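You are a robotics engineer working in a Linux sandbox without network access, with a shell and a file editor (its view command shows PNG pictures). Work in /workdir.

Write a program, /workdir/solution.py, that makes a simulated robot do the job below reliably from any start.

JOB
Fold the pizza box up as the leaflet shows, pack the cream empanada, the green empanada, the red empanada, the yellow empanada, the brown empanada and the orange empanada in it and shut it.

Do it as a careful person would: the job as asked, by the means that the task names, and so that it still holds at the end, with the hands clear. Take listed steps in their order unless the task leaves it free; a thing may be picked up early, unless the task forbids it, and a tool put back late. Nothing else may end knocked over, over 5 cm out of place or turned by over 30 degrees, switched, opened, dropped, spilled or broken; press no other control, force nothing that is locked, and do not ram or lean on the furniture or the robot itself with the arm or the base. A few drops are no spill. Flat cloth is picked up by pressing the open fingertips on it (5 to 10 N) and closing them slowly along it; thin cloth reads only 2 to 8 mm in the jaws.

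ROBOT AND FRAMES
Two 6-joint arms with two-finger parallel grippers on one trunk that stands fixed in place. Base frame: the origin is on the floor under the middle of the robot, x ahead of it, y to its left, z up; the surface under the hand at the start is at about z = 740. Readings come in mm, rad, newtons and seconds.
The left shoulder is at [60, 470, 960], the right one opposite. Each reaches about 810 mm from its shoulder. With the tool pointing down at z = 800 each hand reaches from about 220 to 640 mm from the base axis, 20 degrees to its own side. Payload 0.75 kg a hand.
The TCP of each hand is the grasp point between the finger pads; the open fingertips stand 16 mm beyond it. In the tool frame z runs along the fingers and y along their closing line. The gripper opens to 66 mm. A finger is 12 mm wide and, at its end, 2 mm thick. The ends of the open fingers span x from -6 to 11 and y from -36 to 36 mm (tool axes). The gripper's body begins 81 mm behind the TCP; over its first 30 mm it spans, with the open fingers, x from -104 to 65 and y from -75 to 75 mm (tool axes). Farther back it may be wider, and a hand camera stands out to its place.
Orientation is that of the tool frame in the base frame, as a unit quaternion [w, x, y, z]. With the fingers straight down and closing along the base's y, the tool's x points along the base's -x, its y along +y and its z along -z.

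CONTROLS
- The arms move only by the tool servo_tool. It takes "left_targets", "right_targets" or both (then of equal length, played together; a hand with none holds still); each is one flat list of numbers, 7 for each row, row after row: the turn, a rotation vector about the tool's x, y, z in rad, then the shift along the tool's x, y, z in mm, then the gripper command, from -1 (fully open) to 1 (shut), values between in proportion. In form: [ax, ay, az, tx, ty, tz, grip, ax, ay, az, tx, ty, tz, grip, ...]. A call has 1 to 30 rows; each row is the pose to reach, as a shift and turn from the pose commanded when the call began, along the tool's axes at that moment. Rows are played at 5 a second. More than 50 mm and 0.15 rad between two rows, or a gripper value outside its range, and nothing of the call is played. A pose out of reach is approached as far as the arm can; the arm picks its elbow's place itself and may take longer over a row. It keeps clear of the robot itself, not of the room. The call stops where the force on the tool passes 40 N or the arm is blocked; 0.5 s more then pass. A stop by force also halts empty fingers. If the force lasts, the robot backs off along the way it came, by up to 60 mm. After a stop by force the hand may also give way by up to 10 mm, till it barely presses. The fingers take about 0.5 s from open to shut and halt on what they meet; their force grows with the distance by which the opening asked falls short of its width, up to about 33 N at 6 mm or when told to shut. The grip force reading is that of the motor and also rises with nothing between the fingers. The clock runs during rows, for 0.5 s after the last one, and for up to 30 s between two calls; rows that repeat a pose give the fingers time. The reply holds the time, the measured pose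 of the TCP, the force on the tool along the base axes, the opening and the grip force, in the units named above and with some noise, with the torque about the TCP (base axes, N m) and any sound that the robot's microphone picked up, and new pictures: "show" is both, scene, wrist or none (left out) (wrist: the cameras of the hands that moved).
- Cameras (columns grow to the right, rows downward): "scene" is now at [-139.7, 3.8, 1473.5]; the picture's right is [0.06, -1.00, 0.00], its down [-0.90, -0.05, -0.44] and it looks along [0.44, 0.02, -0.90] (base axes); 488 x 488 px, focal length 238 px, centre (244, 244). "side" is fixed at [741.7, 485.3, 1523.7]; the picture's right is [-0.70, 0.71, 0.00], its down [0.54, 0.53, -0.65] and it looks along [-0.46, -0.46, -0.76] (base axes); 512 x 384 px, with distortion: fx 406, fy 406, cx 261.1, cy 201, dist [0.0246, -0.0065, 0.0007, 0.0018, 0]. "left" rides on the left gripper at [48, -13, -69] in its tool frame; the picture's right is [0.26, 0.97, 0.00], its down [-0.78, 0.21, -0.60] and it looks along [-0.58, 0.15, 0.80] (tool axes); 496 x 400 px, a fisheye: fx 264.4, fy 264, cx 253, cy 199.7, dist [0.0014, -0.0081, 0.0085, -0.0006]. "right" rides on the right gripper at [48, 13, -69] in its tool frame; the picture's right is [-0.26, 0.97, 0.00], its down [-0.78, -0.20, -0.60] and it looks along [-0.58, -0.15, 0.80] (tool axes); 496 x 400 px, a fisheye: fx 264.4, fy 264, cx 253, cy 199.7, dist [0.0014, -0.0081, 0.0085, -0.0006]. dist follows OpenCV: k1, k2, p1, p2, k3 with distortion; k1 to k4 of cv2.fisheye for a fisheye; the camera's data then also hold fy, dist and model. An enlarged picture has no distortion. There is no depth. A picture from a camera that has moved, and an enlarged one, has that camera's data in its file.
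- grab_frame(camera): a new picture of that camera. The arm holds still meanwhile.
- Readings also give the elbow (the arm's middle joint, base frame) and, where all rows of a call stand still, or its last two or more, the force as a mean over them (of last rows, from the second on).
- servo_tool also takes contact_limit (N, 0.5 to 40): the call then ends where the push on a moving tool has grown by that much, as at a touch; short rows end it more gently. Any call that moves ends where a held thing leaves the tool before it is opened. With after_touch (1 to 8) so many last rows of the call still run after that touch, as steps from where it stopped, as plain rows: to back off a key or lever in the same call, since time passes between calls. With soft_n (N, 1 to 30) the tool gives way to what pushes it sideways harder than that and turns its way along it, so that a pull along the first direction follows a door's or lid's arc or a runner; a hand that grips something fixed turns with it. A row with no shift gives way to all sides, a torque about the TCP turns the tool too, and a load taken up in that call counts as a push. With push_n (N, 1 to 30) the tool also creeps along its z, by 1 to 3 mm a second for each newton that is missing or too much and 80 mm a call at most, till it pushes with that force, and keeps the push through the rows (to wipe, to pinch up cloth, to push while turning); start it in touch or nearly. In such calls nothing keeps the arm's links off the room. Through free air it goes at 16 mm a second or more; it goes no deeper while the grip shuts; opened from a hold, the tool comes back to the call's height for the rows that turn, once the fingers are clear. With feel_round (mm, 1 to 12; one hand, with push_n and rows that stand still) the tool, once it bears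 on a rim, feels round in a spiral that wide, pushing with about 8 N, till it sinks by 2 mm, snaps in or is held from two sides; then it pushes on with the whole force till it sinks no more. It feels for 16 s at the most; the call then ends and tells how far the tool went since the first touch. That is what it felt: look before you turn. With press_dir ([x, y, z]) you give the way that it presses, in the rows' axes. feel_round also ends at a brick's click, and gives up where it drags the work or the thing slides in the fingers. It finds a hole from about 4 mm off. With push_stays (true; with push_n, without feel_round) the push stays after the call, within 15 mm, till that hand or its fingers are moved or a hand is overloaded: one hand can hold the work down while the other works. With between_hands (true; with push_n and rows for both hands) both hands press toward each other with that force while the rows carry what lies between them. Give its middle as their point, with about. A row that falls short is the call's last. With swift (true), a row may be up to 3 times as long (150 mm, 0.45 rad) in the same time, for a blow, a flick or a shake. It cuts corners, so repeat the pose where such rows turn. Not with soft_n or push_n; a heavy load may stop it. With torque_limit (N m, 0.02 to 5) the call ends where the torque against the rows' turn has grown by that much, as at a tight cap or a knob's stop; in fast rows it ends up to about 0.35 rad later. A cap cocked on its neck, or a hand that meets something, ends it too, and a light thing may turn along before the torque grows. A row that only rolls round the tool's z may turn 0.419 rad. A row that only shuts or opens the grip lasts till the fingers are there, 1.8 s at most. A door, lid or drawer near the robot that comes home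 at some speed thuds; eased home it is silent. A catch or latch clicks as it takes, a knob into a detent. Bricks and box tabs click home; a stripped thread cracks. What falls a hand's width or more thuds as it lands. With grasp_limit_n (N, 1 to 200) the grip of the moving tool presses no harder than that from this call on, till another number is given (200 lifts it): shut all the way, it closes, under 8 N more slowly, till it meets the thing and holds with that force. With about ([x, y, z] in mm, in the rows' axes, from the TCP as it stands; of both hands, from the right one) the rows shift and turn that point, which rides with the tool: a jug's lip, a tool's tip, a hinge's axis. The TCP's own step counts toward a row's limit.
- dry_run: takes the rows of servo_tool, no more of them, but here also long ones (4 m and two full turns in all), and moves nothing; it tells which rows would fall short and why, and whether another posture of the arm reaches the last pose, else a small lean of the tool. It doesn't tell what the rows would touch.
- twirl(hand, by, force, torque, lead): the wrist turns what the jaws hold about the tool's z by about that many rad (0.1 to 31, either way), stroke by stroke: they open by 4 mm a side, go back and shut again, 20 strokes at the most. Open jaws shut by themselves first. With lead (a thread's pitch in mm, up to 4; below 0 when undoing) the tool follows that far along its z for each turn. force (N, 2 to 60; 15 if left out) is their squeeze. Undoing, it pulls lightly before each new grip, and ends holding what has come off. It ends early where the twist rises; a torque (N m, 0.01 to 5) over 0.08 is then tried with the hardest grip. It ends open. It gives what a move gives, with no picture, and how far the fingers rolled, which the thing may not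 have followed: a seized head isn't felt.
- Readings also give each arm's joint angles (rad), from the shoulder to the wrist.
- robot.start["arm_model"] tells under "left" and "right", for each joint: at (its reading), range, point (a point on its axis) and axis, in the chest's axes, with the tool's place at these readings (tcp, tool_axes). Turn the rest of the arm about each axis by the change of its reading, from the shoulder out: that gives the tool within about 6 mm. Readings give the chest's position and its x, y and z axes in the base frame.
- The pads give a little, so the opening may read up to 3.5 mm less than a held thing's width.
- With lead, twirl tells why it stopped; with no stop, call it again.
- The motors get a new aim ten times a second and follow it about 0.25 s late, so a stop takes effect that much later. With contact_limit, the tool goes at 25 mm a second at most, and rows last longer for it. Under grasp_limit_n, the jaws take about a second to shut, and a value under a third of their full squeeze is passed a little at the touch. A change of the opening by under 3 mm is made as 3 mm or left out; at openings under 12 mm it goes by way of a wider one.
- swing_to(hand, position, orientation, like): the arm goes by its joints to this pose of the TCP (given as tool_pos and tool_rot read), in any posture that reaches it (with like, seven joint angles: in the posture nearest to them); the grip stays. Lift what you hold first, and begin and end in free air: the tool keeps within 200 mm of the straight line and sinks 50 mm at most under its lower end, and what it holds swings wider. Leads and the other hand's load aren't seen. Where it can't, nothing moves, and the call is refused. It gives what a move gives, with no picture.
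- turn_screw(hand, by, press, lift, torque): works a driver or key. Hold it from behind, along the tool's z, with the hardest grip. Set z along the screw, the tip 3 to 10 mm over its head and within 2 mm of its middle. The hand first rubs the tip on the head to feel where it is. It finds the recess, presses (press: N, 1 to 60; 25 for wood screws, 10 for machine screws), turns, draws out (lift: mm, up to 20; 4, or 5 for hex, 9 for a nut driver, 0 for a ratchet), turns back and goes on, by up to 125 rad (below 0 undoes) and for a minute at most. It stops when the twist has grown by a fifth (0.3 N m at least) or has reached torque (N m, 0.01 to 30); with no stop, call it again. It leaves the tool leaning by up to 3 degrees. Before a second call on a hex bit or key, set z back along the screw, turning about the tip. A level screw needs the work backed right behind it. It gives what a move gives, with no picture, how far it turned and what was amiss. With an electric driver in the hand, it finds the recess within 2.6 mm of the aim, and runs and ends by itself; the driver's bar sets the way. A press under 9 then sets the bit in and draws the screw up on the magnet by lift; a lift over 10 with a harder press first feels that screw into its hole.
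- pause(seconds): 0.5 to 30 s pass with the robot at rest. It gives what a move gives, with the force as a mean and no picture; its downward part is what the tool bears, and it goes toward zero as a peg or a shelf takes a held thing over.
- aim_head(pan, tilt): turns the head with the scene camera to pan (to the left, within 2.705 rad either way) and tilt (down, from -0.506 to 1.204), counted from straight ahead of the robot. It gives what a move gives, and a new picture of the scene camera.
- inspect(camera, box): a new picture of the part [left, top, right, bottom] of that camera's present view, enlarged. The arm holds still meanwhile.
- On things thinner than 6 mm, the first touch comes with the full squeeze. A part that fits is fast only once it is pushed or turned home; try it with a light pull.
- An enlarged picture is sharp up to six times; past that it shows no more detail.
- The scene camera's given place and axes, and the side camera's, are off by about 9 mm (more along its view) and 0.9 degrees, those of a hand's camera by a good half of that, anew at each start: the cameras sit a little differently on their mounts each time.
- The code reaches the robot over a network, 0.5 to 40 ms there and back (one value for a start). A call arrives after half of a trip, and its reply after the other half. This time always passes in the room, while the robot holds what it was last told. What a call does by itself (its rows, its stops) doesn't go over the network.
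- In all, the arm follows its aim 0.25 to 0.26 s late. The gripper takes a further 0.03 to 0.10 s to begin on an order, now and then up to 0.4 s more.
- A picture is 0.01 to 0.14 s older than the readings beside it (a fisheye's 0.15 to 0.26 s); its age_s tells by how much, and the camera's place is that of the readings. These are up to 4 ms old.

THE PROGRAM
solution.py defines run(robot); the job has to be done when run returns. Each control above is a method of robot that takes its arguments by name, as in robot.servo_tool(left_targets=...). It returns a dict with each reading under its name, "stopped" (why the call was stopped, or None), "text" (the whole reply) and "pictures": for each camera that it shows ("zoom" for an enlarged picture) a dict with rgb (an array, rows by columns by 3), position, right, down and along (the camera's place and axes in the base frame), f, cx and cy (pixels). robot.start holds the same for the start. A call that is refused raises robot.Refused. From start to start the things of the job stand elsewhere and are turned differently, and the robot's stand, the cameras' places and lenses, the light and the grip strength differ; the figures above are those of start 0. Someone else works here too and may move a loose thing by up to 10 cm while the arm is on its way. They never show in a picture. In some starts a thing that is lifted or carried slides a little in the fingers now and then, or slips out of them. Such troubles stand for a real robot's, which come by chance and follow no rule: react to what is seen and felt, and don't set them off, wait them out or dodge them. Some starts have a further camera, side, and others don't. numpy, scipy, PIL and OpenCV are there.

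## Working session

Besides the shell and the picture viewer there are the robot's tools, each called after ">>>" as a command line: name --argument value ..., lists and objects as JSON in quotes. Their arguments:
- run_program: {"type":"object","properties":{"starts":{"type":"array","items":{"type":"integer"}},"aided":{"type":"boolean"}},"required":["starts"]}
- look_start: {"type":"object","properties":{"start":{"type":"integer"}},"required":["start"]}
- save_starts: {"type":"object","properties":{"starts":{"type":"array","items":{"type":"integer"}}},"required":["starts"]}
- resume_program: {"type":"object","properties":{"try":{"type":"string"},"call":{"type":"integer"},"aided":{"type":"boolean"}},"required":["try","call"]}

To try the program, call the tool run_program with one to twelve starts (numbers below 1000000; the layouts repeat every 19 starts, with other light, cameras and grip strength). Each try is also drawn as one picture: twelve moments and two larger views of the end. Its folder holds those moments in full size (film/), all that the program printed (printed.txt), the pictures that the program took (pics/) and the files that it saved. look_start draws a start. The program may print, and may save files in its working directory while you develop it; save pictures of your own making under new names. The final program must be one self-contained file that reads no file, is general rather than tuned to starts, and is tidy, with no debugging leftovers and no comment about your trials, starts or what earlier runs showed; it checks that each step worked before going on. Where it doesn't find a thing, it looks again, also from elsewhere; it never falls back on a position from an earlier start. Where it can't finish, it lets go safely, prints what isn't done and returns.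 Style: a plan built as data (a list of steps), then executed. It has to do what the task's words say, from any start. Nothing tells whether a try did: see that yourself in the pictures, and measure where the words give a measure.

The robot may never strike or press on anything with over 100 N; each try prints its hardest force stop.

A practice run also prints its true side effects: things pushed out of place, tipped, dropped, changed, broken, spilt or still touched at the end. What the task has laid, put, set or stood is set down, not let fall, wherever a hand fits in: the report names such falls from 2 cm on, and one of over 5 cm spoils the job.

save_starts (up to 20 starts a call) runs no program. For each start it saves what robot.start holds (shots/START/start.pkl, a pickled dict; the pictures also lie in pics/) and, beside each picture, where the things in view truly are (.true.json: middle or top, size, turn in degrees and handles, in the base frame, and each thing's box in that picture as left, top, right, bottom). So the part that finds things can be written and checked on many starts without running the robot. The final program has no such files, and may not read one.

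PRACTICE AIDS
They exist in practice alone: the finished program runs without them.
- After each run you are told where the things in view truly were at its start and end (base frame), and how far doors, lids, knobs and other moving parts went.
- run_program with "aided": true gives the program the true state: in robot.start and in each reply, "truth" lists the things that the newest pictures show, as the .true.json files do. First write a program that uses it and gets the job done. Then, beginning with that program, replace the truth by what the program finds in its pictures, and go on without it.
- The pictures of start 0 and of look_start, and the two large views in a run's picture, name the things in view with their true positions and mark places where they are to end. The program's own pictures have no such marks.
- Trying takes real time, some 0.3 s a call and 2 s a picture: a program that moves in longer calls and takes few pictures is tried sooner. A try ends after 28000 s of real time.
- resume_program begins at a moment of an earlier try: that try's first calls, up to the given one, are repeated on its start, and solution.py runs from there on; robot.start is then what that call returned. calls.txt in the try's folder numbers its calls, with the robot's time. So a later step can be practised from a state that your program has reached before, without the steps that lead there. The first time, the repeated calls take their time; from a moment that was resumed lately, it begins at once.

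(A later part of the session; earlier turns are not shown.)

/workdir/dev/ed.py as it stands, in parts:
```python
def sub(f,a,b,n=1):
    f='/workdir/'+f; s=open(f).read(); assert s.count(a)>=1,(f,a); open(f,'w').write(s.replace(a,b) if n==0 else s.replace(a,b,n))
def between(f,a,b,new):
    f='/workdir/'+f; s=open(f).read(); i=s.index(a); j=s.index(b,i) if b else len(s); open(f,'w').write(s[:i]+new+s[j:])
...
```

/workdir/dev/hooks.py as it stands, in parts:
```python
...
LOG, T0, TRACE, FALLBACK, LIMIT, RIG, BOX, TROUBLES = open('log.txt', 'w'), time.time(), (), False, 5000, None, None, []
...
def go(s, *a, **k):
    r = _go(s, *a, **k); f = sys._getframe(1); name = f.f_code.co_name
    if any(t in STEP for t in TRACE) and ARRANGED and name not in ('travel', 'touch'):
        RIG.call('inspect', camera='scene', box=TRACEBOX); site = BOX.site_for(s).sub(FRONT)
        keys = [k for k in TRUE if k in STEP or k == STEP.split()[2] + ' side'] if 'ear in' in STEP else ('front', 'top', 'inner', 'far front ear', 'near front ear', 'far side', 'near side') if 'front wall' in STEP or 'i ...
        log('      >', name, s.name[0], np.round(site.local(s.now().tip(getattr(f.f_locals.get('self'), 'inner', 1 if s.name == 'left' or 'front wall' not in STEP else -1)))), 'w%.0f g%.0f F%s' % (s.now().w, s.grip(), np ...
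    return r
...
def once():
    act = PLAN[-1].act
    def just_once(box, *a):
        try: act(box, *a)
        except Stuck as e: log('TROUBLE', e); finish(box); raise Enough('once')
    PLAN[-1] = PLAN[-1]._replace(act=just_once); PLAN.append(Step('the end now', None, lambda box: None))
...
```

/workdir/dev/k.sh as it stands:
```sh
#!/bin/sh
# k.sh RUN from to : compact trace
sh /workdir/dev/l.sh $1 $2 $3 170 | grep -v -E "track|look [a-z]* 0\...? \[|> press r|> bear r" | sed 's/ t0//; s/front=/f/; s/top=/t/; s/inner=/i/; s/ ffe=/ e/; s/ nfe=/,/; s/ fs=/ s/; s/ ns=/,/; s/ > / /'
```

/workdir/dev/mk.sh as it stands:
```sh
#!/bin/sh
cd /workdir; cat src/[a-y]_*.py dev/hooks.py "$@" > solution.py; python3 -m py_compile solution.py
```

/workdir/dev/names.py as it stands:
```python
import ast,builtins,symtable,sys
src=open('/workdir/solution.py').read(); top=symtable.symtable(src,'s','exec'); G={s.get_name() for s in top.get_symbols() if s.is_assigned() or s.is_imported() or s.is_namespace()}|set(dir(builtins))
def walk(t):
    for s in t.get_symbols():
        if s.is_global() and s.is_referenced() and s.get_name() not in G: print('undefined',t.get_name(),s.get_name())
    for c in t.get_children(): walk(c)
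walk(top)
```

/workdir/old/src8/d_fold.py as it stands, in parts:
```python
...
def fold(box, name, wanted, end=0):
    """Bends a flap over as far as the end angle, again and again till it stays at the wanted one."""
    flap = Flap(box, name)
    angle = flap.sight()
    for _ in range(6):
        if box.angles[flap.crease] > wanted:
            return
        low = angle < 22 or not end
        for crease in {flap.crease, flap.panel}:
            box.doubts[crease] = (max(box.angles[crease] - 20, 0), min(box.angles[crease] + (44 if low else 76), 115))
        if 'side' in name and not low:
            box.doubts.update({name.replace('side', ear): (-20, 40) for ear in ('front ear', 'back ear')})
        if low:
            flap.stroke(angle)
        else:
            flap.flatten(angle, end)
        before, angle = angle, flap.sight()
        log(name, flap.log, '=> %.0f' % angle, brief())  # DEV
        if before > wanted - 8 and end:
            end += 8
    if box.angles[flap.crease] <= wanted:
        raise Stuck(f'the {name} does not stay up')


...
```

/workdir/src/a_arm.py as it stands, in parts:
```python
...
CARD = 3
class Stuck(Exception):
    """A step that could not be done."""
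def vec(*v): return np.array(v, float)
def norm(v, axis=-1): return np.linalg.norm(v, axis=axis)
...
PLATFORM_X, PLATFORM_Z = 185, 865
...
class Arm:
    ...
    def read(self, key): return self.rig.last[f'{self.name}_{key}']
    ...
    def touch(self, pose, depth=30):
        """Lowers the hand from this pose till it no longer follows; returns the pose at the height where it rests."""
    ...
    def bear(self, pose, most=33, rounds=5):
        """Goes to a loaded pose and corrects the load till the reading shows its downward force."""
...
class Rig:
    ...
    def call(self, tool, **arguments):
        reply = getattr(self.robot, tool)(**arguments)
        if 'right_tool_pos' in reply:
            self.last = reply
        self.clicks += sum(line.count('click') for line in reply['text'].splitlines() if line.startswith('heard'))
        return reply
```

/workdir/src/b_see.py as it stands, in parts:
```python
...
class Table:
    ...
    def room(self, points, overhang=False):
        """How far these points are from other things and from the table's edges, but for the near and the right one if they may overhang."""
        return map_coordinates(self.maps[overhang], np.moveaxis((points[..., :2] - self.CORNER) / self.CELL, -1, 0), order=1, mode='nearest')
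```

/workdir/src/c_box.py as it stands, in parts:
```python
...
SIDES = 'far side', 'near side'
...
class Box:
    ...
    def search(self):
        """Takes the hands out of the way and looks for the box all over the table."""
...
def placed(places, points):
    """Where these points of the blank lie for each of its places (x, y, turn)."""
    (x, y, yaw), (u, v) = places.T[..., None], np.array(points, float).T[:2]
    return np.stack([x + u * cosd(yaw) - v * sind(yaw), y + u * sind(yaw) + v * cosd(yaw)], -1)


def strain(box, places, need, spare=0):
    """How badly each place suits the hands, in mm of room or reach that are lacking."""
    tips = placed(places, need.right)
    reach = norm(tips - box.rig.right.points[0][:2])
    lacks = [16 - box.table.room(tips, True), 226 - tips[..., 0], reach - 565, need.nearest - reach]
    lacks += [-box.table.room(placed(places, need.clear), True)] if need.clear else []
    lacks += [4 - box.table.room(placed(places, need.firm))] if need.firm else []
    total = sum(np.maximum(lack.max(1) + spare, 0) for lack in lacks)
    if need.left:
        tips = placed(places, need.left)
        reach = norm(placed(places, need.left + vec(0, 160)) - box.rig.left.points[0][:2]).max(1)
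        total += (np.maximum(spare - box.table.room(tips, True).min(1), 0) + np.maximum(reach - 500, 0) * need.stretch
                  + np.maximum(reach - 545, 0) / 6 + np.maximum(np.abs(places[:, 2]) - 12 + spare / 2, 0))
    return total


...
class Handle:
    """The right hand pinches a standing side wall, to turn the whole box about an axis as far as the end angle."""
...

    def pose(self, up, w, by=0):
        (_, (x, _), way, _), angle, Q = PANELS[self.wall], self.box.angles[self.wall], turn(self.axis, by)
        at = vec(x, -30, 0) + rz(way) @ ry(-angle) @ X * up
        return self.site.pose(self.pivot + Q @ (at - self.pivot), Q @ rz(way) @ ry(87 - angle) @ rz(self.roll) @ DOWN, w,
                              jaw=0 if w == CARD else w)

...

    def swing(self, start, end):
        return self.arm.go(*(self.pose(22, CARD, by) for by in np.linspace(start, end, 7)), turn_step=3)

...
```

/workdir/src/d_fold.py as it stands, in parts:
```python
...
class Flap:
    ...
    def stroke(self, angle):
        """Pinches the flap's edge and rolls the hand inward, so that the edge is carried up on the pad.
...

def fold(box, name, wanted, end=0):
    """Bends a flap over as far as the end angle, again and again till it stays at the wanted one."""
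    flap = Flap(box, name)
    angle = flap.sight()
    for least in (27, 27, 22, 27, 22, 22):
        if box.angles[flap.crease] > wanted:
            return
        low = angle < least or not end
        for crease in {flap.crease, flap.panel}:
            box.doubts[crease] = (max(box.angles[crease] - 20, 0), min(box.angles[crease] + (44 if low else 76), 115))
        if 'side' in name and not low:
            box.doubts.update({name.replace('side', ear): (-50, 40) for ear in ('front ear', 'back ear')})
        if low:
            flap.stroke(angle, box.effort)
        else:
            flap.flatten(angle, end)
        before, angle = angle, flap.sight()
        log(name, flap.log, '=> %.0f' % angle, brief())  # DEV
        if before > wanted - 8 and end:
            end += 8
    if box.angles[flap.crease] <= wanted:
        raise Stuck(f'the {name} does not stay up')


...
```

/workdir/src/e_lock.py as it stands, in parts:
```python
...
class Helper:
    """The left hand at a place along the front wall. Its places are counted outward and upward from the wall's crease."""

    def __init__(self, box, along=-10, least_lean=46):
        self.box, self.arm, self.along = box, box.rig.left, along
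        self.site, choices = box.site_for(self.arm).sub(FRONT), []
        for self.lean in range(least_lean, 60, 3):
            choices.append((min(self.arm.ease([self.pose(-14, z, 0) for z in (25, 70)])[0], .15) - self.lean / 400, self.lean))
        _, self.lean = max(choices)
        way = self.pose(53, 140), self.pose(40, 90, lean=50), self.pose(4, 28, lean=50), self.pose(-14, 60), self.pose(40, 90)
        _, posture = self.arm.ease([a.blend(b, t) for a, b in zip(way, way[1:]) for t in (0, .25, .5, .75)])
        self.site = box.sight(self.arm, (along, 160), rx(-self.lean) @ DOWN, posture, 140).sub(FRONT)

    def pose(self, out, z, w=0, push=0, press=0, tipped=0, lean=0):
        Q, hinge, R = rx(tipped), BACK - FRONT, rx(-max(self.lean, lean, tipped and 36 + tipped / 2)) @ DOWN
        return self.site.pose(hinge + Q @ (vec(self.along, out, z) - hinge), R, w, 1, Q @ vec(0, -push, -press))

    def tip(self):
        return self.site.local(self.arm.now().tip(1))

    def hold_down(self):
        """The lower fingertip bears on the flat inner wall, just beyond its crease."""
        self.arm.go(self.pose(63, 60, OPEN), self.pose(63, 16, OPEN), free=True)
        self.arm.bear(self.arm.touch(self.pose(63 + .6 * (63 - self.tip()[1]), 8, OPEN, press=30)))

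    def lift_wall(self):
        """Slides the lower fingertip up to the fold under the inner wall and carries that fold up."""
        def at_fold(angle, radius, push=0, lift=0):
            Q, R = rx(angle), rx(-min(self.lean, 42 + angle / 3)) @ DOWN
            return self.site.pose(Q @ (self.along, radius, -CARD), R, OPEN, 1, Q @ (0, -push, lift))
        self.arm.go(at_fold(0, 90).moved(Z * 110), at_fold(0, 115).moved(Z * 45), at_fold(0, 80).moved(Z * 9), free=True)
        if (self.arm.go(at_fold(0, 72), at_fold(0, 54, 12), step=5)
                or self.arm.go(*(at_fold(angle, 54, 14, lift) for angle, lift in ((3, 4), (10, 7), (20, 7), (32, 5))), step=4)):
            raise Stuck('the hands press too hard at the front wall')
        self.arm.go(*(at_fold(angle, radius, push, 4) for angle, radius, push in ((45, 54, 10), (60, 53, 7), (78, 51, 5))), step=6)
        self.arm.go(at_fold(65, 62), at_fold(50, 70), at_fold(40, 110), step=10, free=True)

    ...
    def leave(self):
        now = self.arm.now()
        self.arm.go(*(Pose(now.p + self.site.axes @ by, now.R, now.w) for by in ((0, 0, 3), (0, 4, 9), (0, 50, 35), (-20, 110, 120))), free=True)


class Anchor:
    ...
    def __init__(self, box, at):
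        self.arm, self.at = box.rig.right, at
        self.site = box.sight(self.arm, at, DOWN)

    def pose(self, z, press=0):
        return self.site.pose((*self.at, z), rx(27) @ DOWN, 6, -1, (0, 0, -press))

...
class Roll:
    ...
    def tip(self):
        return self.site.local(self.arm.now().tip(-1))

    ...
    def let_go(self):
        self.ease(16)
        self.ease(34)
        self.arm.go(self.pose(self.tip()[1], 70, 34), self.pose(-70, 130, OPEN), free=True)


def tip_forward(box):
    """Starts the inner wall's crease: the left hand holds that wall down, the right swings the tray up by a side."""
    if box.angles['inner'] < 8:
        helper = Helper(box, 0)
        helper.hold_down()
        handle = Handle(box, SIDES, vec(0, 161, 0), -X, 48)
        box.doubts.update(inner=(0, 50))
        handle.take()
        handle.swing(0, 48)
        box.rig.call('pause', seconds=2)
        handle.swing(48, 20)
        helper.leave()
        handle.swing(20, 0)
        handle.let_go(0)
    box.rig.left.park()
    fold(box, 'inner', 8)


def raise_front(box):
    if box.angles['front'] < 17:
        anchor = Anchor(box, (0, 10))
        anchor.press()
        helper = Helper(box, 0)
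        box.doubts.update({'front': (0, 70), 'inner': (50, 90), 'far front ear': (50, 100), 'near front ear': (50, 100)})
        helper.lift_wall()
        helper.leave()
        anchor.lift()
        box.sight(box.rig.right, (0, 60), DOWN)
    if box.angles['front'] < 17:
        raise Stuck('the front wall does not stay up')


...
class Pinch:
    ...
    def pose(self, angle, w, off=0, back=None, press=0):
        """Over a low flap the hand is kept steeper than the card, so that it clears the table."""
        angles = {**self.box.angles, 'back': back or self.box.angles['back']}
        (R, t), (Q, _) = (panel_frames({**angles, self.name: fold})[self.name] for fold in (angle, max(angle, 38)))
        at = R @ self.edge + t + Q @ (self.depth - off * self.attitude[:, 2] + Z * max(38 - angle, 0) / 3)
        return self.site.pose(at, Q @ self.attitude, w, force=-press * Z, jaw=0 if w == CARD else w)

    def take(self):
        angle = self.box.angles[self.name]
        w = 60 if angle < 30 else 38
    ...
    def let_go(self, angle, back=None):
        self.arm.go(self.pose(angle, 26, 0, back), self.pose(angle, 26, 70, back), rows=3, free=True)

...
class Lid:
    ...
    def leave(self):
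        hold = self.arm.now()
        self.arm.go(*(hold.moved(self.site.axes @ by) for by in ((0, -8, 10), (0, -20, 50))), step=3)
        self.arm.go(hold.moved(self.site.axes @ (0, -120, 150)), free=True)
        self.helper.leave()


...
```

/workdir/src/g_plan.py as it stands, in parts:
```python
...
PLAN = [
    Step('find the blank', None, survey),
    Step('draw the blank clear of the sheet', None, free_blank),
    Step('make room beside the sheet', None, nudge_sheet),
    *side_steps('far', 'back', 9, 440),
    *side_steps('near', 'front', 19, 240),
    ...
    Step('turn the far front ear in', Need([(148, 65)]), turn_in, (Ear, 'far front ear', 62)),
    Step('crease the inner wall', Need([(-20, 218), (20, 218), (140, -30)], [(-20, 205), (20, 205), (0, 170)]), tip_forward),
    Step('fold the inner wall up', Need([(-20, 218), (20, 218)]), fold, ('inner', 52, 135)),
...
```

```bash
cd /workdir; sh dev/k.sh 142_start73 0 9999 | head -60; ls runs/142_start73 runs/142_start73/film runs/142_start73/pics | head -100; cat src/f_pack.py
```

```text
504 STEP crease the inner wall sim 746 real 0 [407 -539 -11] s77,85 e71,67 fbe=68 nbe=77
528 arranged [310.8 -296.9 4.4] strain 0.0 crowd 0.0
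535 hold_down l [0 58 26] w66 g0 F[-2 5 2] [318 -298 4] e71,68 s79,84 
540 bear l [-1 67 1] w63 g0 F[2 -6 13] [317 -295 4] e71,68 s79,84 
542 bear l [-1 67 1] w62 g0 F[4 -9 24] [318 -295 4] e71,68 s79,84 
544 bear l [-1 67 1] w61 g0 F[2 -5 27] [318 -294 4] e71,68 s79,84 
546 bear l [-1 68 1] w61 g0 F[1 -2 33] [318 -294 4] e71,68 s79,84 
553 take r [123 -136 21] w30 g0 F[2 0 2] [318 -294 4] e71,68 s79,84' 
555 take r [108 -137 19] w2 g27 F[1 -0 1] [318 -294 4] e71,68 s80,84' 
557 swing r [108 -65 154] w2 g27 F[-8 -7 -1] [314 -241 4 t50] f6 t14 i30 e70,67 s80,84' 
560 swing r [106 -121 83] w2 g27 F[2 2 -1] [317 -285 4 t22] f6 t2 i14 e70,67 s79,84' 
562 leave l [-19 159 131] w60 g0 F[12 -34 -9] [294 -195 5 t17] f-5 t-4 i4 e70,67 s80,84' 
563 ! row 4 (right hand): the arm was blocked; the commanded pose is now the measured one
564 swing r [90 -57 88] w2 g27 F[-2 -0 -0] [293 -192 5 t17] f-4 t-5 i4 e70,67 s81,84' STOP
566 let_go r [128 -135 62] w30 g0 F[-2 1 -2] [299 -191 6 t15] f-3 t-4 i4 e70,67 s81',84' 
568 let_go r [23 -99 148] w66 g0 F[4 1 -1] [293 -193 5 t14] t-4 i5 e70,67 s81',84' 
575 look right 0.16 WEAK [8.5 -5.7 4.4] [0.1 4.4 -1.1]
575 TROUBLE the box is not where it was
575 STEP crease the inner wall 1 sim 834 real 143 [333 292 2 t32] s83,84 f4 t4 i16 e70,67 fbe=38 nbe=86
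584 TROUBLE the box is not to be seen
584 STEP crease the inner wall 2 sim 838 real 185 [333 292 2 t32] s83,84 f4 t4 i16 e70,67 fbe=38 nbe=86
591 TROUBLE the box is not to be seen
591 STEP crease the inner wall 3 sim 838 real 220 [333 292 2 t32] s83,84 f4 t4 i16 e70,67 fbe=38 nbe=86
598 TROUBLE the box is not to be seen
598 Stopped, because the box is not to be seen Not done: crease the inner wall; fold the inner wall up; raise the front wall; the end now.
599 END sim 838 real 258 [333 292 2 t32] s83,84 f4 t4 i16 e70,67 fbe=38' nbe=86
runs/142_start73:
calls.txt
film
film.png
log.txt
pics
pics.txt
printed.txt
recs.pkl
solution.py
state_504.pkl
state_528.pkl
state_575.pkl
state_584.pkl
state_591.pkl

runs/142_start73/film:
00_746s.png
01_746s.png
02_786s.png
03_786s.png
04_786s.png
05_829s.png
06_829s.png
07_873s.png
08_873s.png
09_873s.png
10_884s.png
11_884s.png

runs/142_start73/pics:
556_right.json
556_right.png
559_zoom.json
559_zoom.png
561_right.json
561_right.png
567_zoom.json
567_zoom.png
570_zoom.json
570_zoom.png
572_right.json
572_right.png
580_zoom.json
580_zoom.png
584_zoom.json
584_zoom.png
586_left.json
586_left.png
588_zoom.json
588_zoom.png
593_zoom.json
593_zoom.png
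595_zoom.json
595_zoom.png
597_zoom.json
597_zoom.png
599_zoom.json
599_zoom.png
602_zoom.json
602_zoom.png
604_right.json
604_right.png
606_zoom.json
606_zoom.png
608_zoom.json
608_zoom.png
610_zoom.json
610_zoom.png
613_zoom.json
613_zoom.png
615_zoom.json
615_zoom.png
617_zoom.json
617_zoom.png
619_zoom.json
619_zoom.png
621_zoom.json
621_zoom.png
627_zoom.json
627_zoom.png
629_right.json
629_right.png
632_zoom.json
632_zoom.png
633_zoom.json
633_zoom.png
634_zoom.json
634_zoom.png
635_zoom.json
635_zoom.png
636_zoom.json
636_zoom.png
637_zoom.json
637_zoom.png
638_zoom.json
638_zoom.png
639_zoom.json
639_zoom.png
640_zoom.json


# ---------------------------------------------------------------- packing

SLOTS = dict(zip(COLOURS, [vec(u, v, 0) for u, v in ((51, -44), (-51, -44), (0, -44), (51, 40), (0, 40), (-51, 40))]))
HAND_OVER = SLOTS['orange']
SOFT_GRIP, CARRY, NUDGE = 5, 70, 38
# the hand's lean along the empanada, its cant across it and its skew, the plainest first
HOLDS = sorted(itertools.product((0, 10, 20, 30, 42), (0, 7, -7), (0, 14, -14)), key=lambda hold: np.abs(hold) @ (1, 1.5, .9))


def find_all(box):
    whole = box.head.whole()
    middle = np.median([spot(whole, name, vec(470, 100), 250)[1] for name in COLOURS], 0)
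    view = box.head.zoom(middle, 220)
    return {name: spot(view, name, middle, 150)[1] for name in COLOURS}


def free_blank(box):
    """If the sheet lies on the blank's end, the left hand holds it between the empanadas while the right one draws the blank out."""
    def covered():
        return -box.table.room(np.array([box.site.world((u, 207, 0)) for u in range(-96, 97, 12)]), True).min()
    arm, depth = box.rig.left, covered()
    if depth > 0:
        empanadas = np.array(list(find_all(box).values()))
        places = empanadas.mean(0) + grid(*[np.arange(-44, 45, 4)] * 2, 0).reshape(-1, 3)
        place = max(places, key=lambda at: min(norm(empanadas - at).min(), 44) + box.site.local(at)[1] / 10)
        R = rx(-12) @ DOWN
        arm.travel(ROOM.pose(place + Z * 110, R, 0))
        arm.go(ROOM.pose(place + Z * 25, R, 0), free=True)
        arm.bear(arm.touch(ROOM.pose(place + Z * 6, R, 0, force=-5 * Z), 35))
        drag(box, box.site.world((0, -depth - 35, 0))[:2], 30)
        arm.go(ROOM.pose(place + Z * 110, R, 0), free=True)
        box.search()
        box.table = Table(box.head.whole(), box.site.origin)
        if covered() > 0:
            raise Stuck('the sheet still lies on the blank')


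def nudge_sheet(box):
    """If the sheet keeps the box at the end of the left arm's reach, the right hand pushes it a little way by its rim."""
    arm = box.rig.right
    if box.table.room(grid((330, 380, 430), [-135], 0)).min() > 0:
        return
    box.empanadas = box.empanadas or find_all(box)
    home = np.mean(list(box.empanadas.values()), 0)
    rim = next(at for at in vec(*home[:2], TABLE) - np.outer(range(0, 400, 3), Y) if box.table.room(at[None]) > 0)
    site = box.site_for(arm).sub(box.site.local(rim), -bearing(box.site.axes[:, 0]))
    moved, push = 0, -8
    for _ in range(3):
        moved = norm(np.mean(list(find_all(box).values()), 0) - home)
        log('nudge', rim, push, moved)  # DEV
        if moved < NUDGE - 9:
            push += NUDGE - moved
            arm.travel(site.pose((0, -16, 110), DOWN, 0))
            arm.go(site.pose((0, -16, 25), DOWN, 0), free=True)
            z = site.local(arm.touch(site.pose((0, -16, 10), DOWN, 0)).tip())[2]
            arm.go(*(site.pose((0, v, z), DOWN, 0, force=(0, 4, -3)) for v in (-16, push)), site.pose((0, push - 8, z + 20), DOWN, 0), step=4)
            arm.park()
    box.empanadas, box.table = {}, Table(box.head.whole(), box.site.origin)


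def find(box, colour):
    """Where an empanada lies, the way of its straight edge and the fingers' room beside it, as the scene camera shows it."""
    for arm in box.rig.arms:
        arm.park()
    box.empanadas = box.empanadas or find_all(box)
    near = box.empanadas[colour]
    for within, least in ((24, .28), (130, .33), (300, .33)):
        view = box.head.zoom(near, max(within + 60, 200))
        score, place, way = spot(view, colour, near, within)
        log('find', colour, within, '%.2f' % score, place, way, nearest(place))  # DEV
        if score > least:
            box.empanadas[colour] = place
            return place, way, finger_room(box, view, colour, way)
    raise Stuck(f'the {colour} empanada is not to be seen')


def finger_room(box, view, colour, way):
    """How far to either side of an empanada's middle the fingertips best come down, clear of it and of its neighbours."""
    place, reach = box.empanadas[colour], np.arange(23, 32)
    others = [spot(view, name, at, 20)[1:] for name, at in box.empanadas.items() if name != colour and norm(at - place) < 110]
    sides = []
    for e in (-1, 1):
        tips = place + grid((-9, 0, 9), e * reach, 0) @ rz(way).T
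        sides.append(e * reach[np.min([reach - 17, *(-half_moon(tips - at, its).max(0) for at, its in others)], 0).argmax()])
    return sides


def plan_carry(box, place, way, slot, turned=90):
    """The hand, its posture and its turns at the empanada and at the slot that make the easiest carry; None if there is none."""
    for least, (lean, cant, skew) in itertools.product((.14, .06), HOLDS):
        choices = []
        for arm, flip, flop in itertools.product(box.rig.arms, (0, 180), (0, 180)):
            at_slot = rz(turned + flop) @ rx(cant) @ ry(-min(lean, 30)) @ DOWN
            start = ROOM.pose(place, rz(way + flip + skew) @ rx(cant) @ ry(-lean) @ DOWN, OPEN)
            end = box.site.pose(slot, at_slot, OPEN)
            if start.clears_platform() and end.clears_platform():
                ease, posture = arm.ease([start, *(start.blend(end, t).moved(Z * CARRY) for t in (0, .33, .67, 1)), end])
                choices.append((min(ease, .4 - norm(logr(start.R.T @ end.R)) / 50), arm, posture, start.R, at_slot, slot))
        if choices and max(map(first, choices)) > least:
            return max(choices, key=first)[1:]
    return None


def plan_relay(box, place, way):
    """A carry to the free place on the sheet that is nearest to the right arm, and turned for that arm's longest reach."""
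    shoulder = box.site.local(box.rig.right.points[0])
    slot = min((box.site.local(at) * (1, 1, 0) + Z for at in [place, *box.vacant]), key=lambda at: norm(at - shoulder))
    return plan_carry(box, place, way, slot, bearing(slot - shoulder))


def carry(box, colour, way, sides, arm, posture, at_pick, in_box, slot):
    place, w = box.empanadas[colour], sides[1] - sides[0]
    arm.travel(ROOM.pose(place + Z * 110, at_pick, OPEN), posture)
    site = Site(arm.error[:3], tilt=expr(arm.error[3:]))
    arm.go(site.pose(place + Z * 50, at_pick, OPEN), free=True)
    view, tip = arm.view(), arm.now().tip()
    view.R, view.p = site.tilt.T @ view.R, site.local(tip + (view.p - tip) @ site.tilt)
    score, place, seen = spot(view, colour, place, 26)
    log('near', colour, arm.name, '%.2f' % score, place, seen, nearest(place), 'lean %.0f' % np.degrees(np.arccos(-at_pick[2, 2])), slot)  # DEV
    if score < .18 or abs(sind(seen - way)) > .4:
        raise Stuck(f'the {colour} empanada is not where it was')
    R, place = rz(wrap(2 * (seen - way)) / 4) @ at_pick, place + rz(way) @ Y * np.mean(sides)
    arm.go(site.pose(place + Z * 22, R, w), site.pose(place + Z * 4, R, w), step=12, free=True)
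    rest = arm.touch(site.pose(place, R, w), 15).moved(Z * 3)
    grasp = Pose(rest.p, rest.R, 36, jaw=0)
    arm.go(rest, rows=2)
    arm.go(grasp, grasp, rows=5, jaw_step=OPEN, grasp_limit_n=SOFT_GRIP)
    log('   grasp', site.local(arm.now().tip()), 'w%.1f g%.1f' % (arm.now().w, arm.grip()))  # DEV
    site = box.site_for(arm)
    if (arm.now().w < 20 or arm.go(grasp.moved(Z * CARRY), step=14, slips=0)
            or arm.go(site.pose(slot + Z * CARRY, in_box, 36, jaw=0), step=24, free=True, slips=0) or arm.now().w < 20):
        raise Stuck(f'the {colour} empanada has slipped')
    if not box.look(arm, (8, 8, 3, 1, 1, 1), .4) and box.track(spread=(50, 50, .5, .2, .2, 6)):
        arm.go(box.site_for(arm).pose(slot + Z * CARRY, in_box, 36, jaw=0), step=24, free=True)
        box.look(arm, (8, 8, 3, 1, 1, 1), .4)
    site = box.site_for(arm)
    arm.go(*(site.pose(slot + Z * z, in_box, 36, jaw=0) for z in (CARRY - 15, 25)), step=14, free=True)
    arm.go(site.pose(slot + Z * 5, in_box, 36, jaw=0), step=7)
    log('   set', site.local(arm.now().tip()), 'w%.1f g%.1f' % (arm.now().w, arm.grip()), arm.force())  # DEV
    w = arm.now().w + 11
    box.empanadas[colour] = box.site.world(slot + Z * 7)
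    arm.go(*(site.pose(slot + Z * z, in_box, w) for z in (5, 30, 110)), rows=3, free=True)


def pack(box, colour):
    """Carries an empanada to its slot, by way of the last slot where no one hand reaches both it and its own."""
    for _ in range(4):
        place, way, sides = find(box, colour)
        box.search()
        if norm((box.site.local(place) - SLOTS[colour])[:2]) < 16:
            return
        plan = plan_carry(box, place, way, SLOTS[colour]) or plan_carry(box, place, way, HAND_OVER) or plan_relay(box, place, way)
        if not plan:
            raise Stuck(f'the {colour} empanada is out of reach')
        carry(box, colour, way, sides, *plan)
        box.vacant += [place] * bool(box.site.local(place)[1] > FRONT[1])
    raise Stuck(f'the {colour} empanada does not stay in its place')


def count(box):
    """Packs again whatever has not stayed in the box."""
    for colour in COLOURS:
        pack(box, colour)
```

```bash
cd /workdir; cat dev/m.py; cat runs/142_start73/pics.txt | tr '\n' ' '; ls runs/142_start73/pics | grep png | tr '\n' ' '
```

```text
#!/usr/bin/env python3
"""m.py RUN [cols] name name ... -> tmp/m.png montage"""
import sys,glob,os,numpy as np
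from PIL import Image,ImageDraw
a=sys.argv[1:]
run=sorted(glob.glob(f'/workdir/runs/{a[0]}*'))[-1] if a[0]!='last' else sorted(glob.glob('/workdir/runs/*'))[-1]
cols=int(a[1]); S=int(a[2]); fs=[]
allp=sorted(glob.glob(f'{run}/pics/*.png'),key=lambda f:int(os.path.basename(f).split('_')[0]))
mine=dict(reversed(list(zip(allp[::-1],open(run+'/pics.txt').read().split()[::-1])))) if os.path.exists(run+'/pics.txt') else {}
for n in a[3:]:
    if mine and n.replace('-','').isdigit(): lo,hi=int(n.split('-')[0]),int(n.split('-')[-1]); fs+=[f for f in mine if lo<=int(mine[f].split('_')[0])<=hi]; continue
    if ':' in n:
        k,lo,hi=n.split(':'); fs+=[f for f in allp if k in os.path.basename(f)][int(lo) if lo else None:int(hi) if hi else None]; continue
    fs+=sorted(glob.glob(f'{run}/pics/{n}*.png')) or sorted(glob.glob(f'{run}/{n}'))
rows=(len(fs)+cols-1)//cols
M=Image.new('RGB',(cols*S,rows*S))
for i,f in enumerate(fs):
    im=Image.open(f).convert('RGB'); k=S/max(im.size); im=im.resize((int(im.width*k),int(im.height*k)),Image.LANCZOS)
    ImageDraw.Draw(im).text((3,3),mine.get(f,os.path.basename(f)[:-4]),fill=(255,0,255))
    M.paste(im,((i%cols)*S,(i//cols)*S))
M.save('/workdir/tmp/m.png'); print(run,len(fs))
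507_zoom 509_right 515_zoom 518_zoom 520_right 528_zoom 531_zoom 533_left 535_zoom 540_zoom 542_zoom 544_zoom 546_zoom 549_zoom 551_right 553_zoom 555_zoom 557_zoom 560_zoom 562_zoom 564_zoom 566_zoom 568_zoom 573_zoom 575_right 578_zoom 579_zoom 580_zoom 581_zoom 582_zoom 583_zoom 584_zoom 585_zoom 586_zoom 587_zoom 588_zoom 589_zoom 590_zoom 591_zoom 592_zoom 593_zoom 594_zoom 595_zoom 596_zoom 597_zoom 598_zoom 599_zoom 556_right.png 559_zoom.png 561_right.png 567_zoom.png 570_zoom.png 572_right.png 580_zoom.png 584_zoom.png 586_left.png 588_zoom.png 593_zoom.png 595_zoom.png 597_zoom.png 599_zoom.png 602_zoom.png 604_right.png 606_zoom.png 608_zoom.png 610_zoom.png 613_zoom.png 615_zoom.png 617_zoom.png 619_zoom.png 621_zoom.png 627_zoom.png 629_right.png 632_zoom.png 633_zoom.png 634_zoom.png 635_zoom.png 636_zoom.png 637_zoom.png 638_zoom.png 639_zoom.png 640_zoom.png 641_zoom.png 642_zoom.png 643_zoom.png 644_zoom.png 645_zoom.png 646_zoom.png 647_zoom.png 648_zoom.png 650_zoom.png 651_zoom.png 652_zoom.png 653_zoom.png 654_zoom.png 
```

View /workdir/runs/142_start73/film.png

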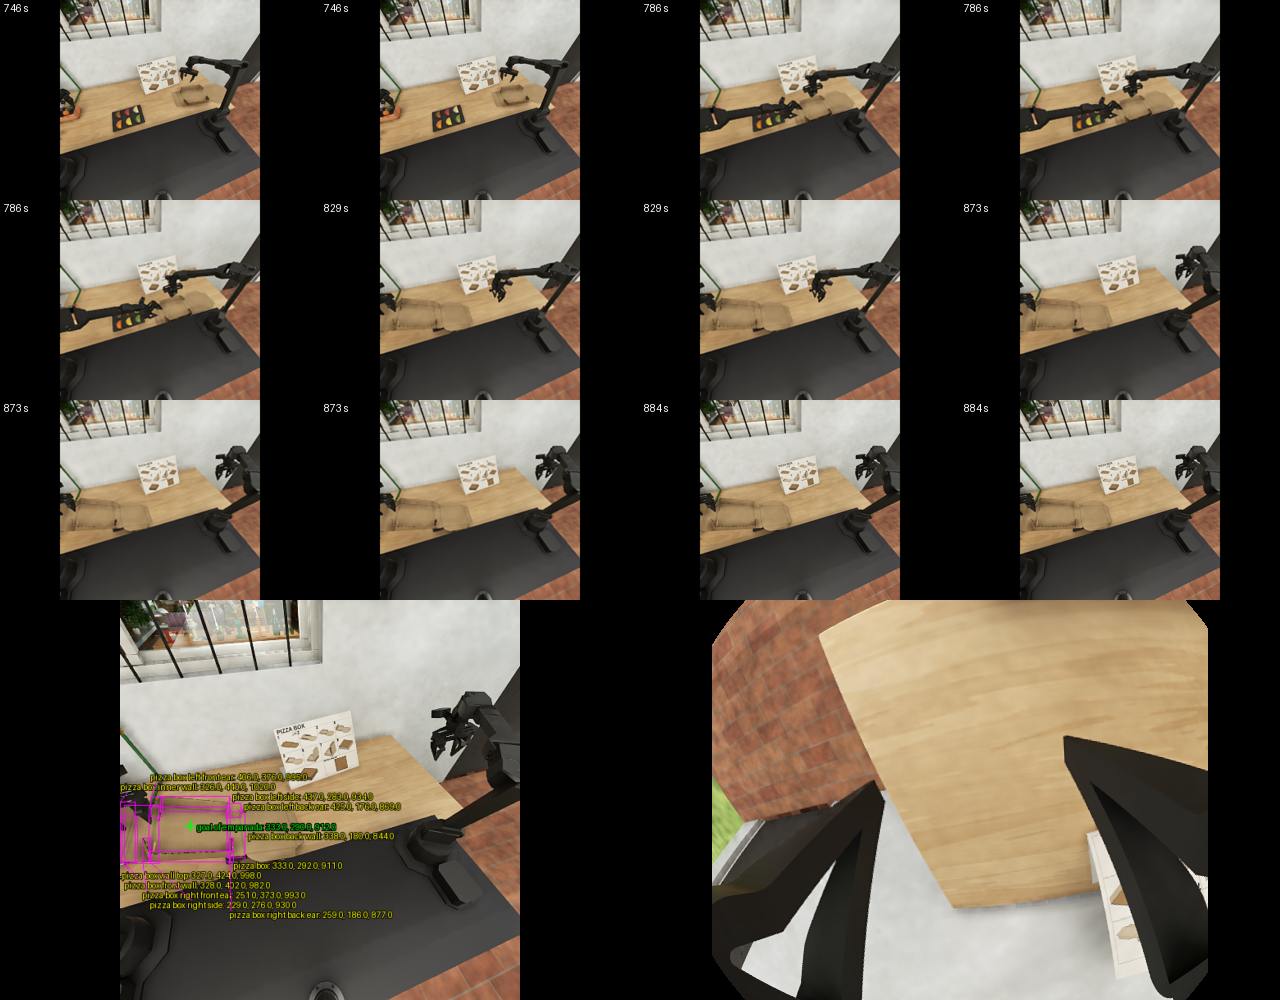

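```bash
cd /workdir; python3 dev/m.py 142_start73 3 420 540 546 557 560 562 568
```

```text
/workdir/runs/142_start73 6
```

View /workdir/tmp/m.png

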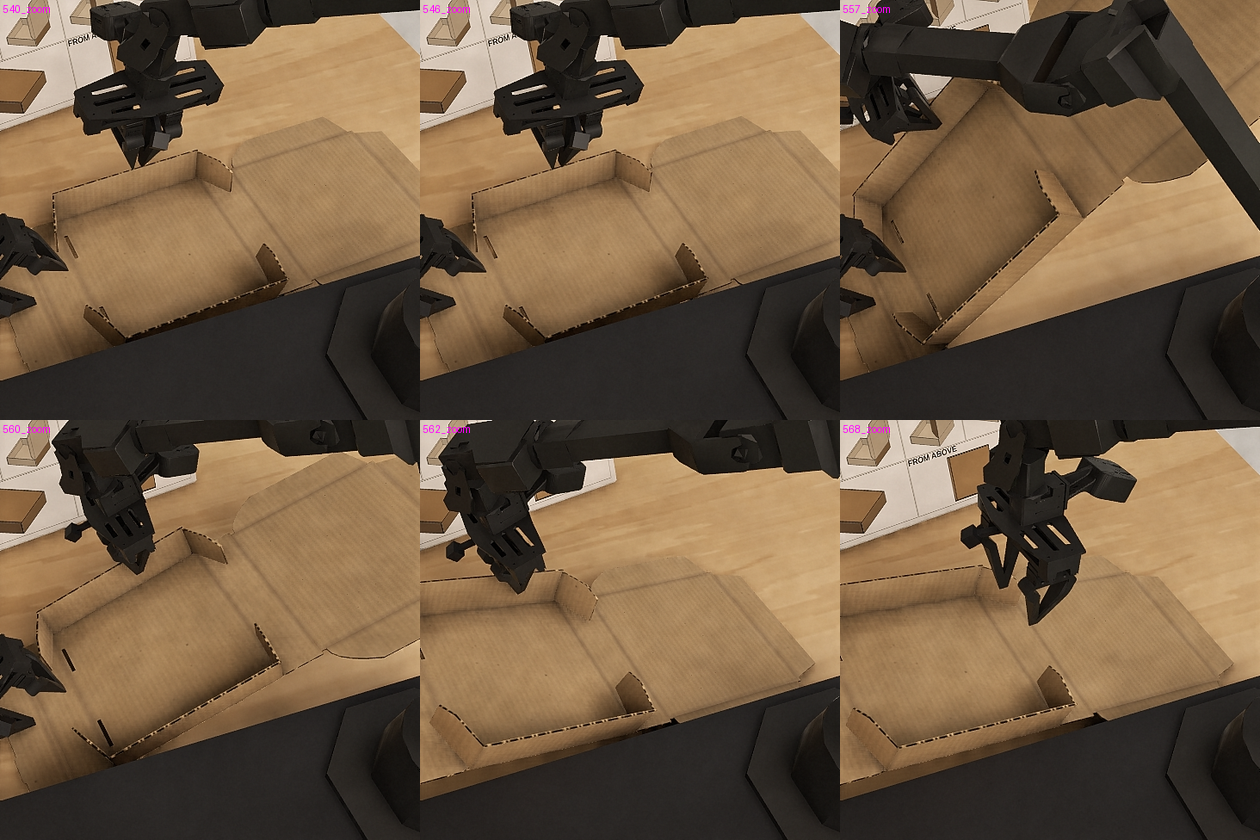

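```bash
cd /workdir; grep -n -E "^(60[6-9]|61[0-6])\b" runs/142_start73/calls.txt | cut -c1-200; cp solution.py tmp/sol_keep.py; cat > solution.py <<'E'
def run(robot):
    robot.grab_frame(camera='left')
    robot.aim_head(pan=0.0, tilt=.9)
    robot.inspect(camera='scene', box=[200,200,300,300])
E
```

```text
(no output)
```

```bash
cd /workdir; head -3 runs/142_start73/calls.txt | cut -c1-200; sed -n 555,568p runs/142_start73/calls.txt | cut -c1-200
```

```text
1 1.1 s aim_head
2 1.2 s grab_frame
3 2.7 s swing_to
555 808.1 s inspect
556 812.5 s servo_tool
557 812.5 s inspect
558 815.1 s pause
559 818.2 s servo_tool
560 818.2 s inspect
561 821.2 s servo_tool
562 821.2 s inspect
563 822.6 s servo_tool
564 822.6 s inspect
565 824.6 s servo_tool
566 824.6 s inspect
567 826.5 s servo_tool
568 826.5 s inspect
```

>>> resume_program --try "142_start73" --call 562 --aided true

```text
start 73: the program ran to its end; ended at 820 s after 3 calls; force stops 1, the hardest at 40 N; side effects: pz box inner is still touched; pz box left side is still touched; picture: runs/143_start73/film.png
truly, at the start (base frame, mm): pizza box middle [378.0, -296.0, 741.0], turned 151.0 degrees; empanada middle [421.0, 47.0, 754.0], turned 6.0 degrees; pizza box inside top [377.0, -298.0, 743.0], turned 151.0 degrees; empanada middle [323.0, 44.0, 754.0], turned -4.0 degrees; empanada middle [419.0, 125.0, 754.0], turned -1.0 degrees; empanada middle [320.0, 122.0, 754.0], turned 9.0 degrees; empanada middle [416.0, 203.0, 754.0], turned 7.0 degrees; empanada middle [318.0, 200.0, 754.0], turned -2.0 degrees; baking sheet middle [370.0, 122.0, 744.0], turned 2.0 degrees; pizza box front wall middle [441.0, -182.0, 741.0], turned to -0.0 degrees (shut 90.0, open 0.0);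 pizza box right front ear middle [332.0, -120.0, 741.0], turned to -0.0 degrees (shut 90.0, open 0.0); pizza box wall top middle [454.0, -158.0, 741.0], turned to 0.0 degrees (shut 90.0, open 0.0); pizza box inner wall middle [467.0, -134.0, 741.0], turned to 0.0 degrees (shut 90.0, open 0.0); pizza box right side middle [268.0, -236.0, 741.0], turned to 0.0 degrees (shut 90.0, open 0.0); pizza box left front ear middle [552.0, -241.0, 741.0], turned to -0.0 degrees (shut 90.0, open 0.0); pizza box left side middle [488.0, -357.0, 741.0], turned to 0.0 degrees (shut 90.0, open 0.0)
truly, at the end (base frame, mm): pizza box middle [296.0, -274.0, 744.0], turned 179.0 degrees; empanada middle [421.0, 47.0, 754.0], turned 6.0 degrees; pizza box inside top [296.0, -276.0, 746.0], turned 179.0 degrees; empanada middle [323.0, 44.0, 754.0], turned -4.0 degrees; empanada middle [419.0, 125.0, 754.0], turned -1.0 degrees; empanada middle [320.0, 122.0, 754.0], turned 9.0 degrees; empanada middle [318.0, 200.0, 754.0], turned -2.0 degrees; pizza box wall top middle [297.0, -116.0, 747.0], turned to 0.3 degrees (shut 90.0, open 0.0); pizza box inner wall middle [298.0, -90.0, 750.0], turned to 1.2 degrees (shut 90.0, open 0.0); pizza box front wall middle [297.0, -144.0, 746.0], turned to 3.8 degrees (shut 90.0, open 0.0); pizza box left side middle [421.0, -276.0, 742.0], turned to 1.6 degrees (shut 90.0, open 0.0); pizza box left back ear middle [420.0, -391.0, 766.0], turned to 63.3 degrees (shut 90.0, open 0.0); pizza box right front ear middle [219.0, -159.0, 774.0], turned to 67.8 degrees (shut 90.0, open 0.0); pizza box left front ear middle [422.0, -163.0, 769.0], turned to 70.3 degrees (shut 90.0, open 0.0); pizza box back wall middle [294.0, -405.0, 744.0], turned to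 0.2 degrees (shut 90.0, open 0.0); pizza box right side middle [191.0, -273.0, 771.0], turned to 80.8 degrees (shut 90.0, open 0.0)
truly, parts that move: pizza box front wall turns from 90 (shut) to 0 (open) degrees: -0 at the start, -0.1 to 3.9 on the way, 3.8 at the end; pizza box right front ear turns from 90 (shut) to 0 (open) degrees: -0 at the start, -0 to 67.8 on the way, 67.8 at the end; pizza box wall top turns from 90 (shut) to 0 (open) degrees: 0 at the start, -0.4 to 0.3 on the way, 0.3 at the end; pizza box inner wall turns from 90 (shut) to 0 (open) degrees: 0 at the start, 0 to 1.2 on the way, 1.2 at the end; pizza box right side turns from 90 (shut) to 0 (open) degrees: 0 at the start, 0 to 83.5 on the way, 80.8 at the end; pizza box left front ear turns from 90 (shut) to 0 (open) degrees: -0 at the start, -0 to 71.1 on the way, 70.3 at the end; pizza box left side turns from 90 (shut) to 0 (open) degrees: 0 at the start, 0 to 81.6 on the way, 1.6 at the end; pizza box left back ear turns from 90 (shut) to 0 (open) degrees: 63.7 at the start, 63.3 to 63.7 on the way, 63.3 at the end
```

```bash
cd /workdir; cp -r src old/src9; cat dev/ed.py; cat > tmp/e.py <<'E'
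exec(open('dev/ed.py').read())
sub(D,'flap.stroke(angle, box.effort)','flap.stroke(angle)')
sub(D,'''    for least in (27, 27, 22, 27, 22, 22):''','''    for least in (27, 27, 22, 27, 22, 22)[:tries]:''')
sub(D,'def fold(box, name, wanted, end=0):','def fold(box, name, wanted, end=0, tries=6):')
sub(F,'    moved, push = 0, -8\n','    push = -8\n')
sub(C,'''    def pose(self, up, w, by=0):
        (_, (x, _), way, _)''','''    def pose(self, up, w, by=0, push=0):
        (_, (x, _), way, _)''')
sub(C,'''                              jaw=0 if w == CARD else w)

    def take(self):
        self.arm.go(self.pose(70''','''                              force=Q @ Y * push, jaw=0 if w == CARD else w)

    def take(self):
        self.arm.go(self.pose(70''')
sub(C,'''    def swing(self, start, end):
        return self.arm.go(*(self.pose(22, CARD, by) for''','''    def swing(self, start, end, push=0):
        self.arm.go(*(self.pose(22, CARD, by, push) for''')
sub(C,'''        reach = norm(placed(places, need.left + vec(0, 160)) - box.rig.left.points[0][:2]).max(1)
        total += (np.maximum(spare - box.table.room(tips, True).min(1), 0) + np.maximum(reach - 500, 0) * need.stretch
                  + np.maximum(reach - 545, 0) / 6 + np.maximum(np.abs(places[:, 2]) - 12 + spare / 2, 0))
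''','''        reach = norm(placed(places, need.left + vec(0, 160)) - box.rig.left.points[0][:2]).max(1)
        lacks = [spare - box.table.room(tips, True).min(1), (reach - 500) * need.stretch, (reach - 545) / 6, np.abs(places[:, 2]) - 12 + spare / 2,
                 PLATFORM_X + spare - placed(places, need.left + vec(-78, 120))[..., 0].min(1)]
        total += np.maximum(lacks, 0).sum(0)
''')
sub(E,'''    def __init__(self, box, along=-10, least_lean=46):''','''    def __init__(self, box, along=-10, least_lean=46, out=-14):''')
sub(E,'''[self.pose(-14, z, 0) for z in (25, 70)]''','''[self.pose(out, z, 0) for z in (25, 70)]''')
between(E,'    def hold_down(self):','    def lift_wall','''    def hold_down(self):
        """The fingertips bear on the flat inner wall, just beyond its crease."""
        self.arm.go(self.pose(63, 60), self.pose(63, 16), free=True)
        self.arm.bear(self.arm.touch(self.pose(63 + .6 * (63 - self.tip()[1]), 8, press=22)))

''')
between(E,'def tip_forward(box):','def raise_front','''def tip_forward(box):
    """The left hand holds the inner wall down while the right one swings the tray up by a side."""
    helper = Helper(box, 0, 25, 63)
    helper.hold_down()
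    handle = Handle(box, SIDES, vec(0, 161, 0), -X, 48)
    box.doubts.update(inner=(0, 50))
    handle.take()
    handle.swing(0, 48, 4)
    box.rig.call('pause', seconds=2)
    handle.swing(48, 26, 2)
    helper.leave()
    handle.swing(26, 0)
    handle.let_go(0)
    box.search()


def crease_inner(box):
    """A crease that is too stiff for one hand is started with both."""
    try:
        fold(box, 'inner', 8, tries=2)
    except Stuck:
        tip_forward(box)
        fold(box, 'inner', 8, tries=2)


''')
sub(G,'(0, 170)]), tip_forward)','(0, 170)]), crease_inner)')
E
python3 tmp/e.py; sed -n '/def hold_down/,/def lift_wall/p' src/e_lock.py; grep -n "def raise_front" -B3 src/e_lock.py
```

```text
def sub(f,a,b,n=1):
    f='/workdir/'+f; s=open(f).read(); assert s.count(a)>=1,(f,a); open(f,'w').write(s.replace(a,b) if n==0 else s.replace(a,b,n))
def between(f,a,b,new):
    f='/workdir/'+f; s=open(f).read(); i=s.index(a); j=s.index(b,i) if b else len(s); open(f,'w').write(s[:i]+new+s[j:])
A,B,C,D,E,F,G,H='src/a_arm.py','src/b_see.py','src/c_box.py','src/d_fold.py','src/e_lock.py','src/f_pack.py','src/g_plan.py','dev/hooks.py'
    def hold_down(self):
        """The fingertips bear on the flat inner wall, just beyond its crease."""
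        self.arm.go(self.pose(63, 60), self.pose(63, 16), free=True)
        self.arm.bear(self.arm.touch(self.pose(63 + .6 * (63 - self.tip()[1]), 8, press=22)))

    def lift_wall(self):
178-        fold(box, 'inner', 8, tries=2)
179-
180-
181:def raise_front(box):
```

```bash
cd /workdir; cat > tmp/e.py <<'E'
exec(open('dev/ed.py').read())
between(E,'        if (self.arm.go(at_fold(0, 72)','        self.arm.go(*(at_fold(angle, radius, push, 4)','''        for way in ([at_fold(0, 72), at_fold(0, 54, 12)], [at_fold(angle, 54, 14, lift) for angle, lift in ((3, 4), (10, 7), (20, 7), (32, 5))]):
            if self.arm.go(*way, step=4.5) not in (None, 'out of reach'):
                raise Stuck('the hands press too hard at the front wall')
''')
E
python3 tmp/e.py; cat > dev/x1.py <<'E'
RESUME=('140_start73',504); TRACE=('crease the inner',)
def forced(box):
    tip_forward(box); fold(box,'inner',8,tries=2)
def setup(robot):
    between('crease the inner','roll the front'); PLAN[0]=PLAN[0]._replace(act=forced); once()
E
sh dev/mk.sh dev/x1.py; python3 dev/names.py
```

```text
(no output)
```

>>> resume_program --try "140_start73" --call 504 --aided true

```text
start 73: the program ran to its end; ended at 1096 s after 246 calls; force stops 2, the hardest at 43 N; side effects: none; picture: runs/144_start73/film.png
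truly, at the start (base frame, mm): pizza box middle [378.0, -296.0, 741.0], turned 151.0 degrees; empanada middle [421.0, 47.0, 754.0], turned 6.0 degrees; pizza box inside top [377.0, -298.0, 743.0], turned 151.0 degrees; empanada middle [323.0, 44.0, 754.0], turned -4.0 degrees; empanada middle [419.0, 125.0, 754.0], turned -1.0 degrees; empanada middle [320.0, 122.0, 754.0], turned 9.0 degrees; empanada middle [416.0, 203.0, 754.0], turned 7.0 degrees; empanada middle [318.0, 200.0, 754.0], turned -2.0 degrees; baking sheet middle [370.0, 122.0, 744.0], turned 2.0 degrees; pizza box front wall middle [441.0, -182.0, 741.0], turned to -0.0 degrees (shut 90.0, open 0.0); pizza box right front ear middle [332.0, -120.0, 741.0], turned to -0.0 degrees (shut 90.0, open 0.0); pizza box wall top middle [454.0, -158.0, 741.0], turned to 0.0 degrees (shut 90.0, open 0.0); pizza box inner wall middle [467.0, -134.0, 741.0], turned to 0.0 degrees (shut 90.0, open 0.0); pizza box right side middle [268.0, -236.0, 741.0], turned to 0.0 degrees (shut 90.0, open 0.0); pizza box left front ear middle [552.0, -241.0, 741.0], turned to -0.0 degrees (shut 90.0, open 0.0); pizza box left side middle [488.0, -357.0, 741.0], turned to 0.0 degrees (shut 90.0, open 0.0)
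truly, at the end (base frame, mm): pizza box middle [348.0, -241.0, 742.0], turned -178.0 degrees; empanada middle [421.0, 47.0, 754.0], turned 6.0 degrees; pizza box inside top [349.0, -243.0, 743.0], turned -178.0 degrees; empanada middle [323.0, 44.0, 754.0], turned -4.0 degrees; empanada middle [419.0, 125.0, 754.0], turned -1.0 degrees; empanada middle [320.0, 122.0, 754.0], turned 9.0 degrees; empanada middle [416.0, 203.0, 754.0], turned 7.0 degrees; empanada middle [318.0, 200.0, 754.0], turned -2.0 degrees; pizza box lid flap middle [360.0, -618.0, 742.0], turned to 0.2 degrees (shut 90.0, open 0.0); pizza box right lid wing middle [240.0, -504.0, 742.0], turned to 0.1 degrees (shut 90.0, open 0.0); pizza box lid middle [356.0, -497.0, 741.0], turned to 0.1 degrees (shut 90.0, open 0.0); pizza box left lid wing middle [472.0, -497.0, 742.0], turned to 0.2 degrees (shut 90.0, open 0.0); pizza box right back ear middle [277.0, -349.0, 766.0], turned to 85.5 degrees (shut 90.0, open 0.0); right succulent trough middle [535.0, 635.0, 798.0], turned -90.0 degrees; baking sheet middle [370.0, 122.0, 744.0], turned 2.0 degrees; pizza box back wall middle [352.0, -372.0, 742.0], turned to -0.1 degrees (shut 90.0, open 0.0)
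truly, parts that move: pizza box front wall turns from 90 (shut) to 0 (open) degrees: -0 at the start, -0.1 to 94.1 on the way, 89.4 at the end; pizza box right front ear turns from 90 (shut) to 0 (open) degrees: -0 at the start, -0 to 109.6 on the way, 89.6 at the end; pizza box wall top turns from 90 (shut) to 0 (open) degrees: 0 at the start, -0.2 to 90.5 on the way, 89.1 at the end; pizza box inner wall turns from 90 (shut) to 0 (open) degrees: 0 at the start, 0 to 127.5 on the way, 90 at the end; pizza box right side turns from 90 (shut) to 0 (open) degrees: 0 at the start, 0 to 89.2 on the way, 89.2 at the end; pizza box left front ear turns from 90 (shut) to 0 (open) degrees: -0 at the start, -0 to 107.1 on the way, 89.6 at the end; pizza box left side turns from 90 (shut) to 0 (open) degrees: 0 at the start, 0 to 89.2 on the way, 89.2 at the end; pizza box left back ear turns from 90 (shut) to 0 (open) degrees: 63.7 at the start, 63.3 to 63.7 on the way, 63.3 at the end
0 troubles
```

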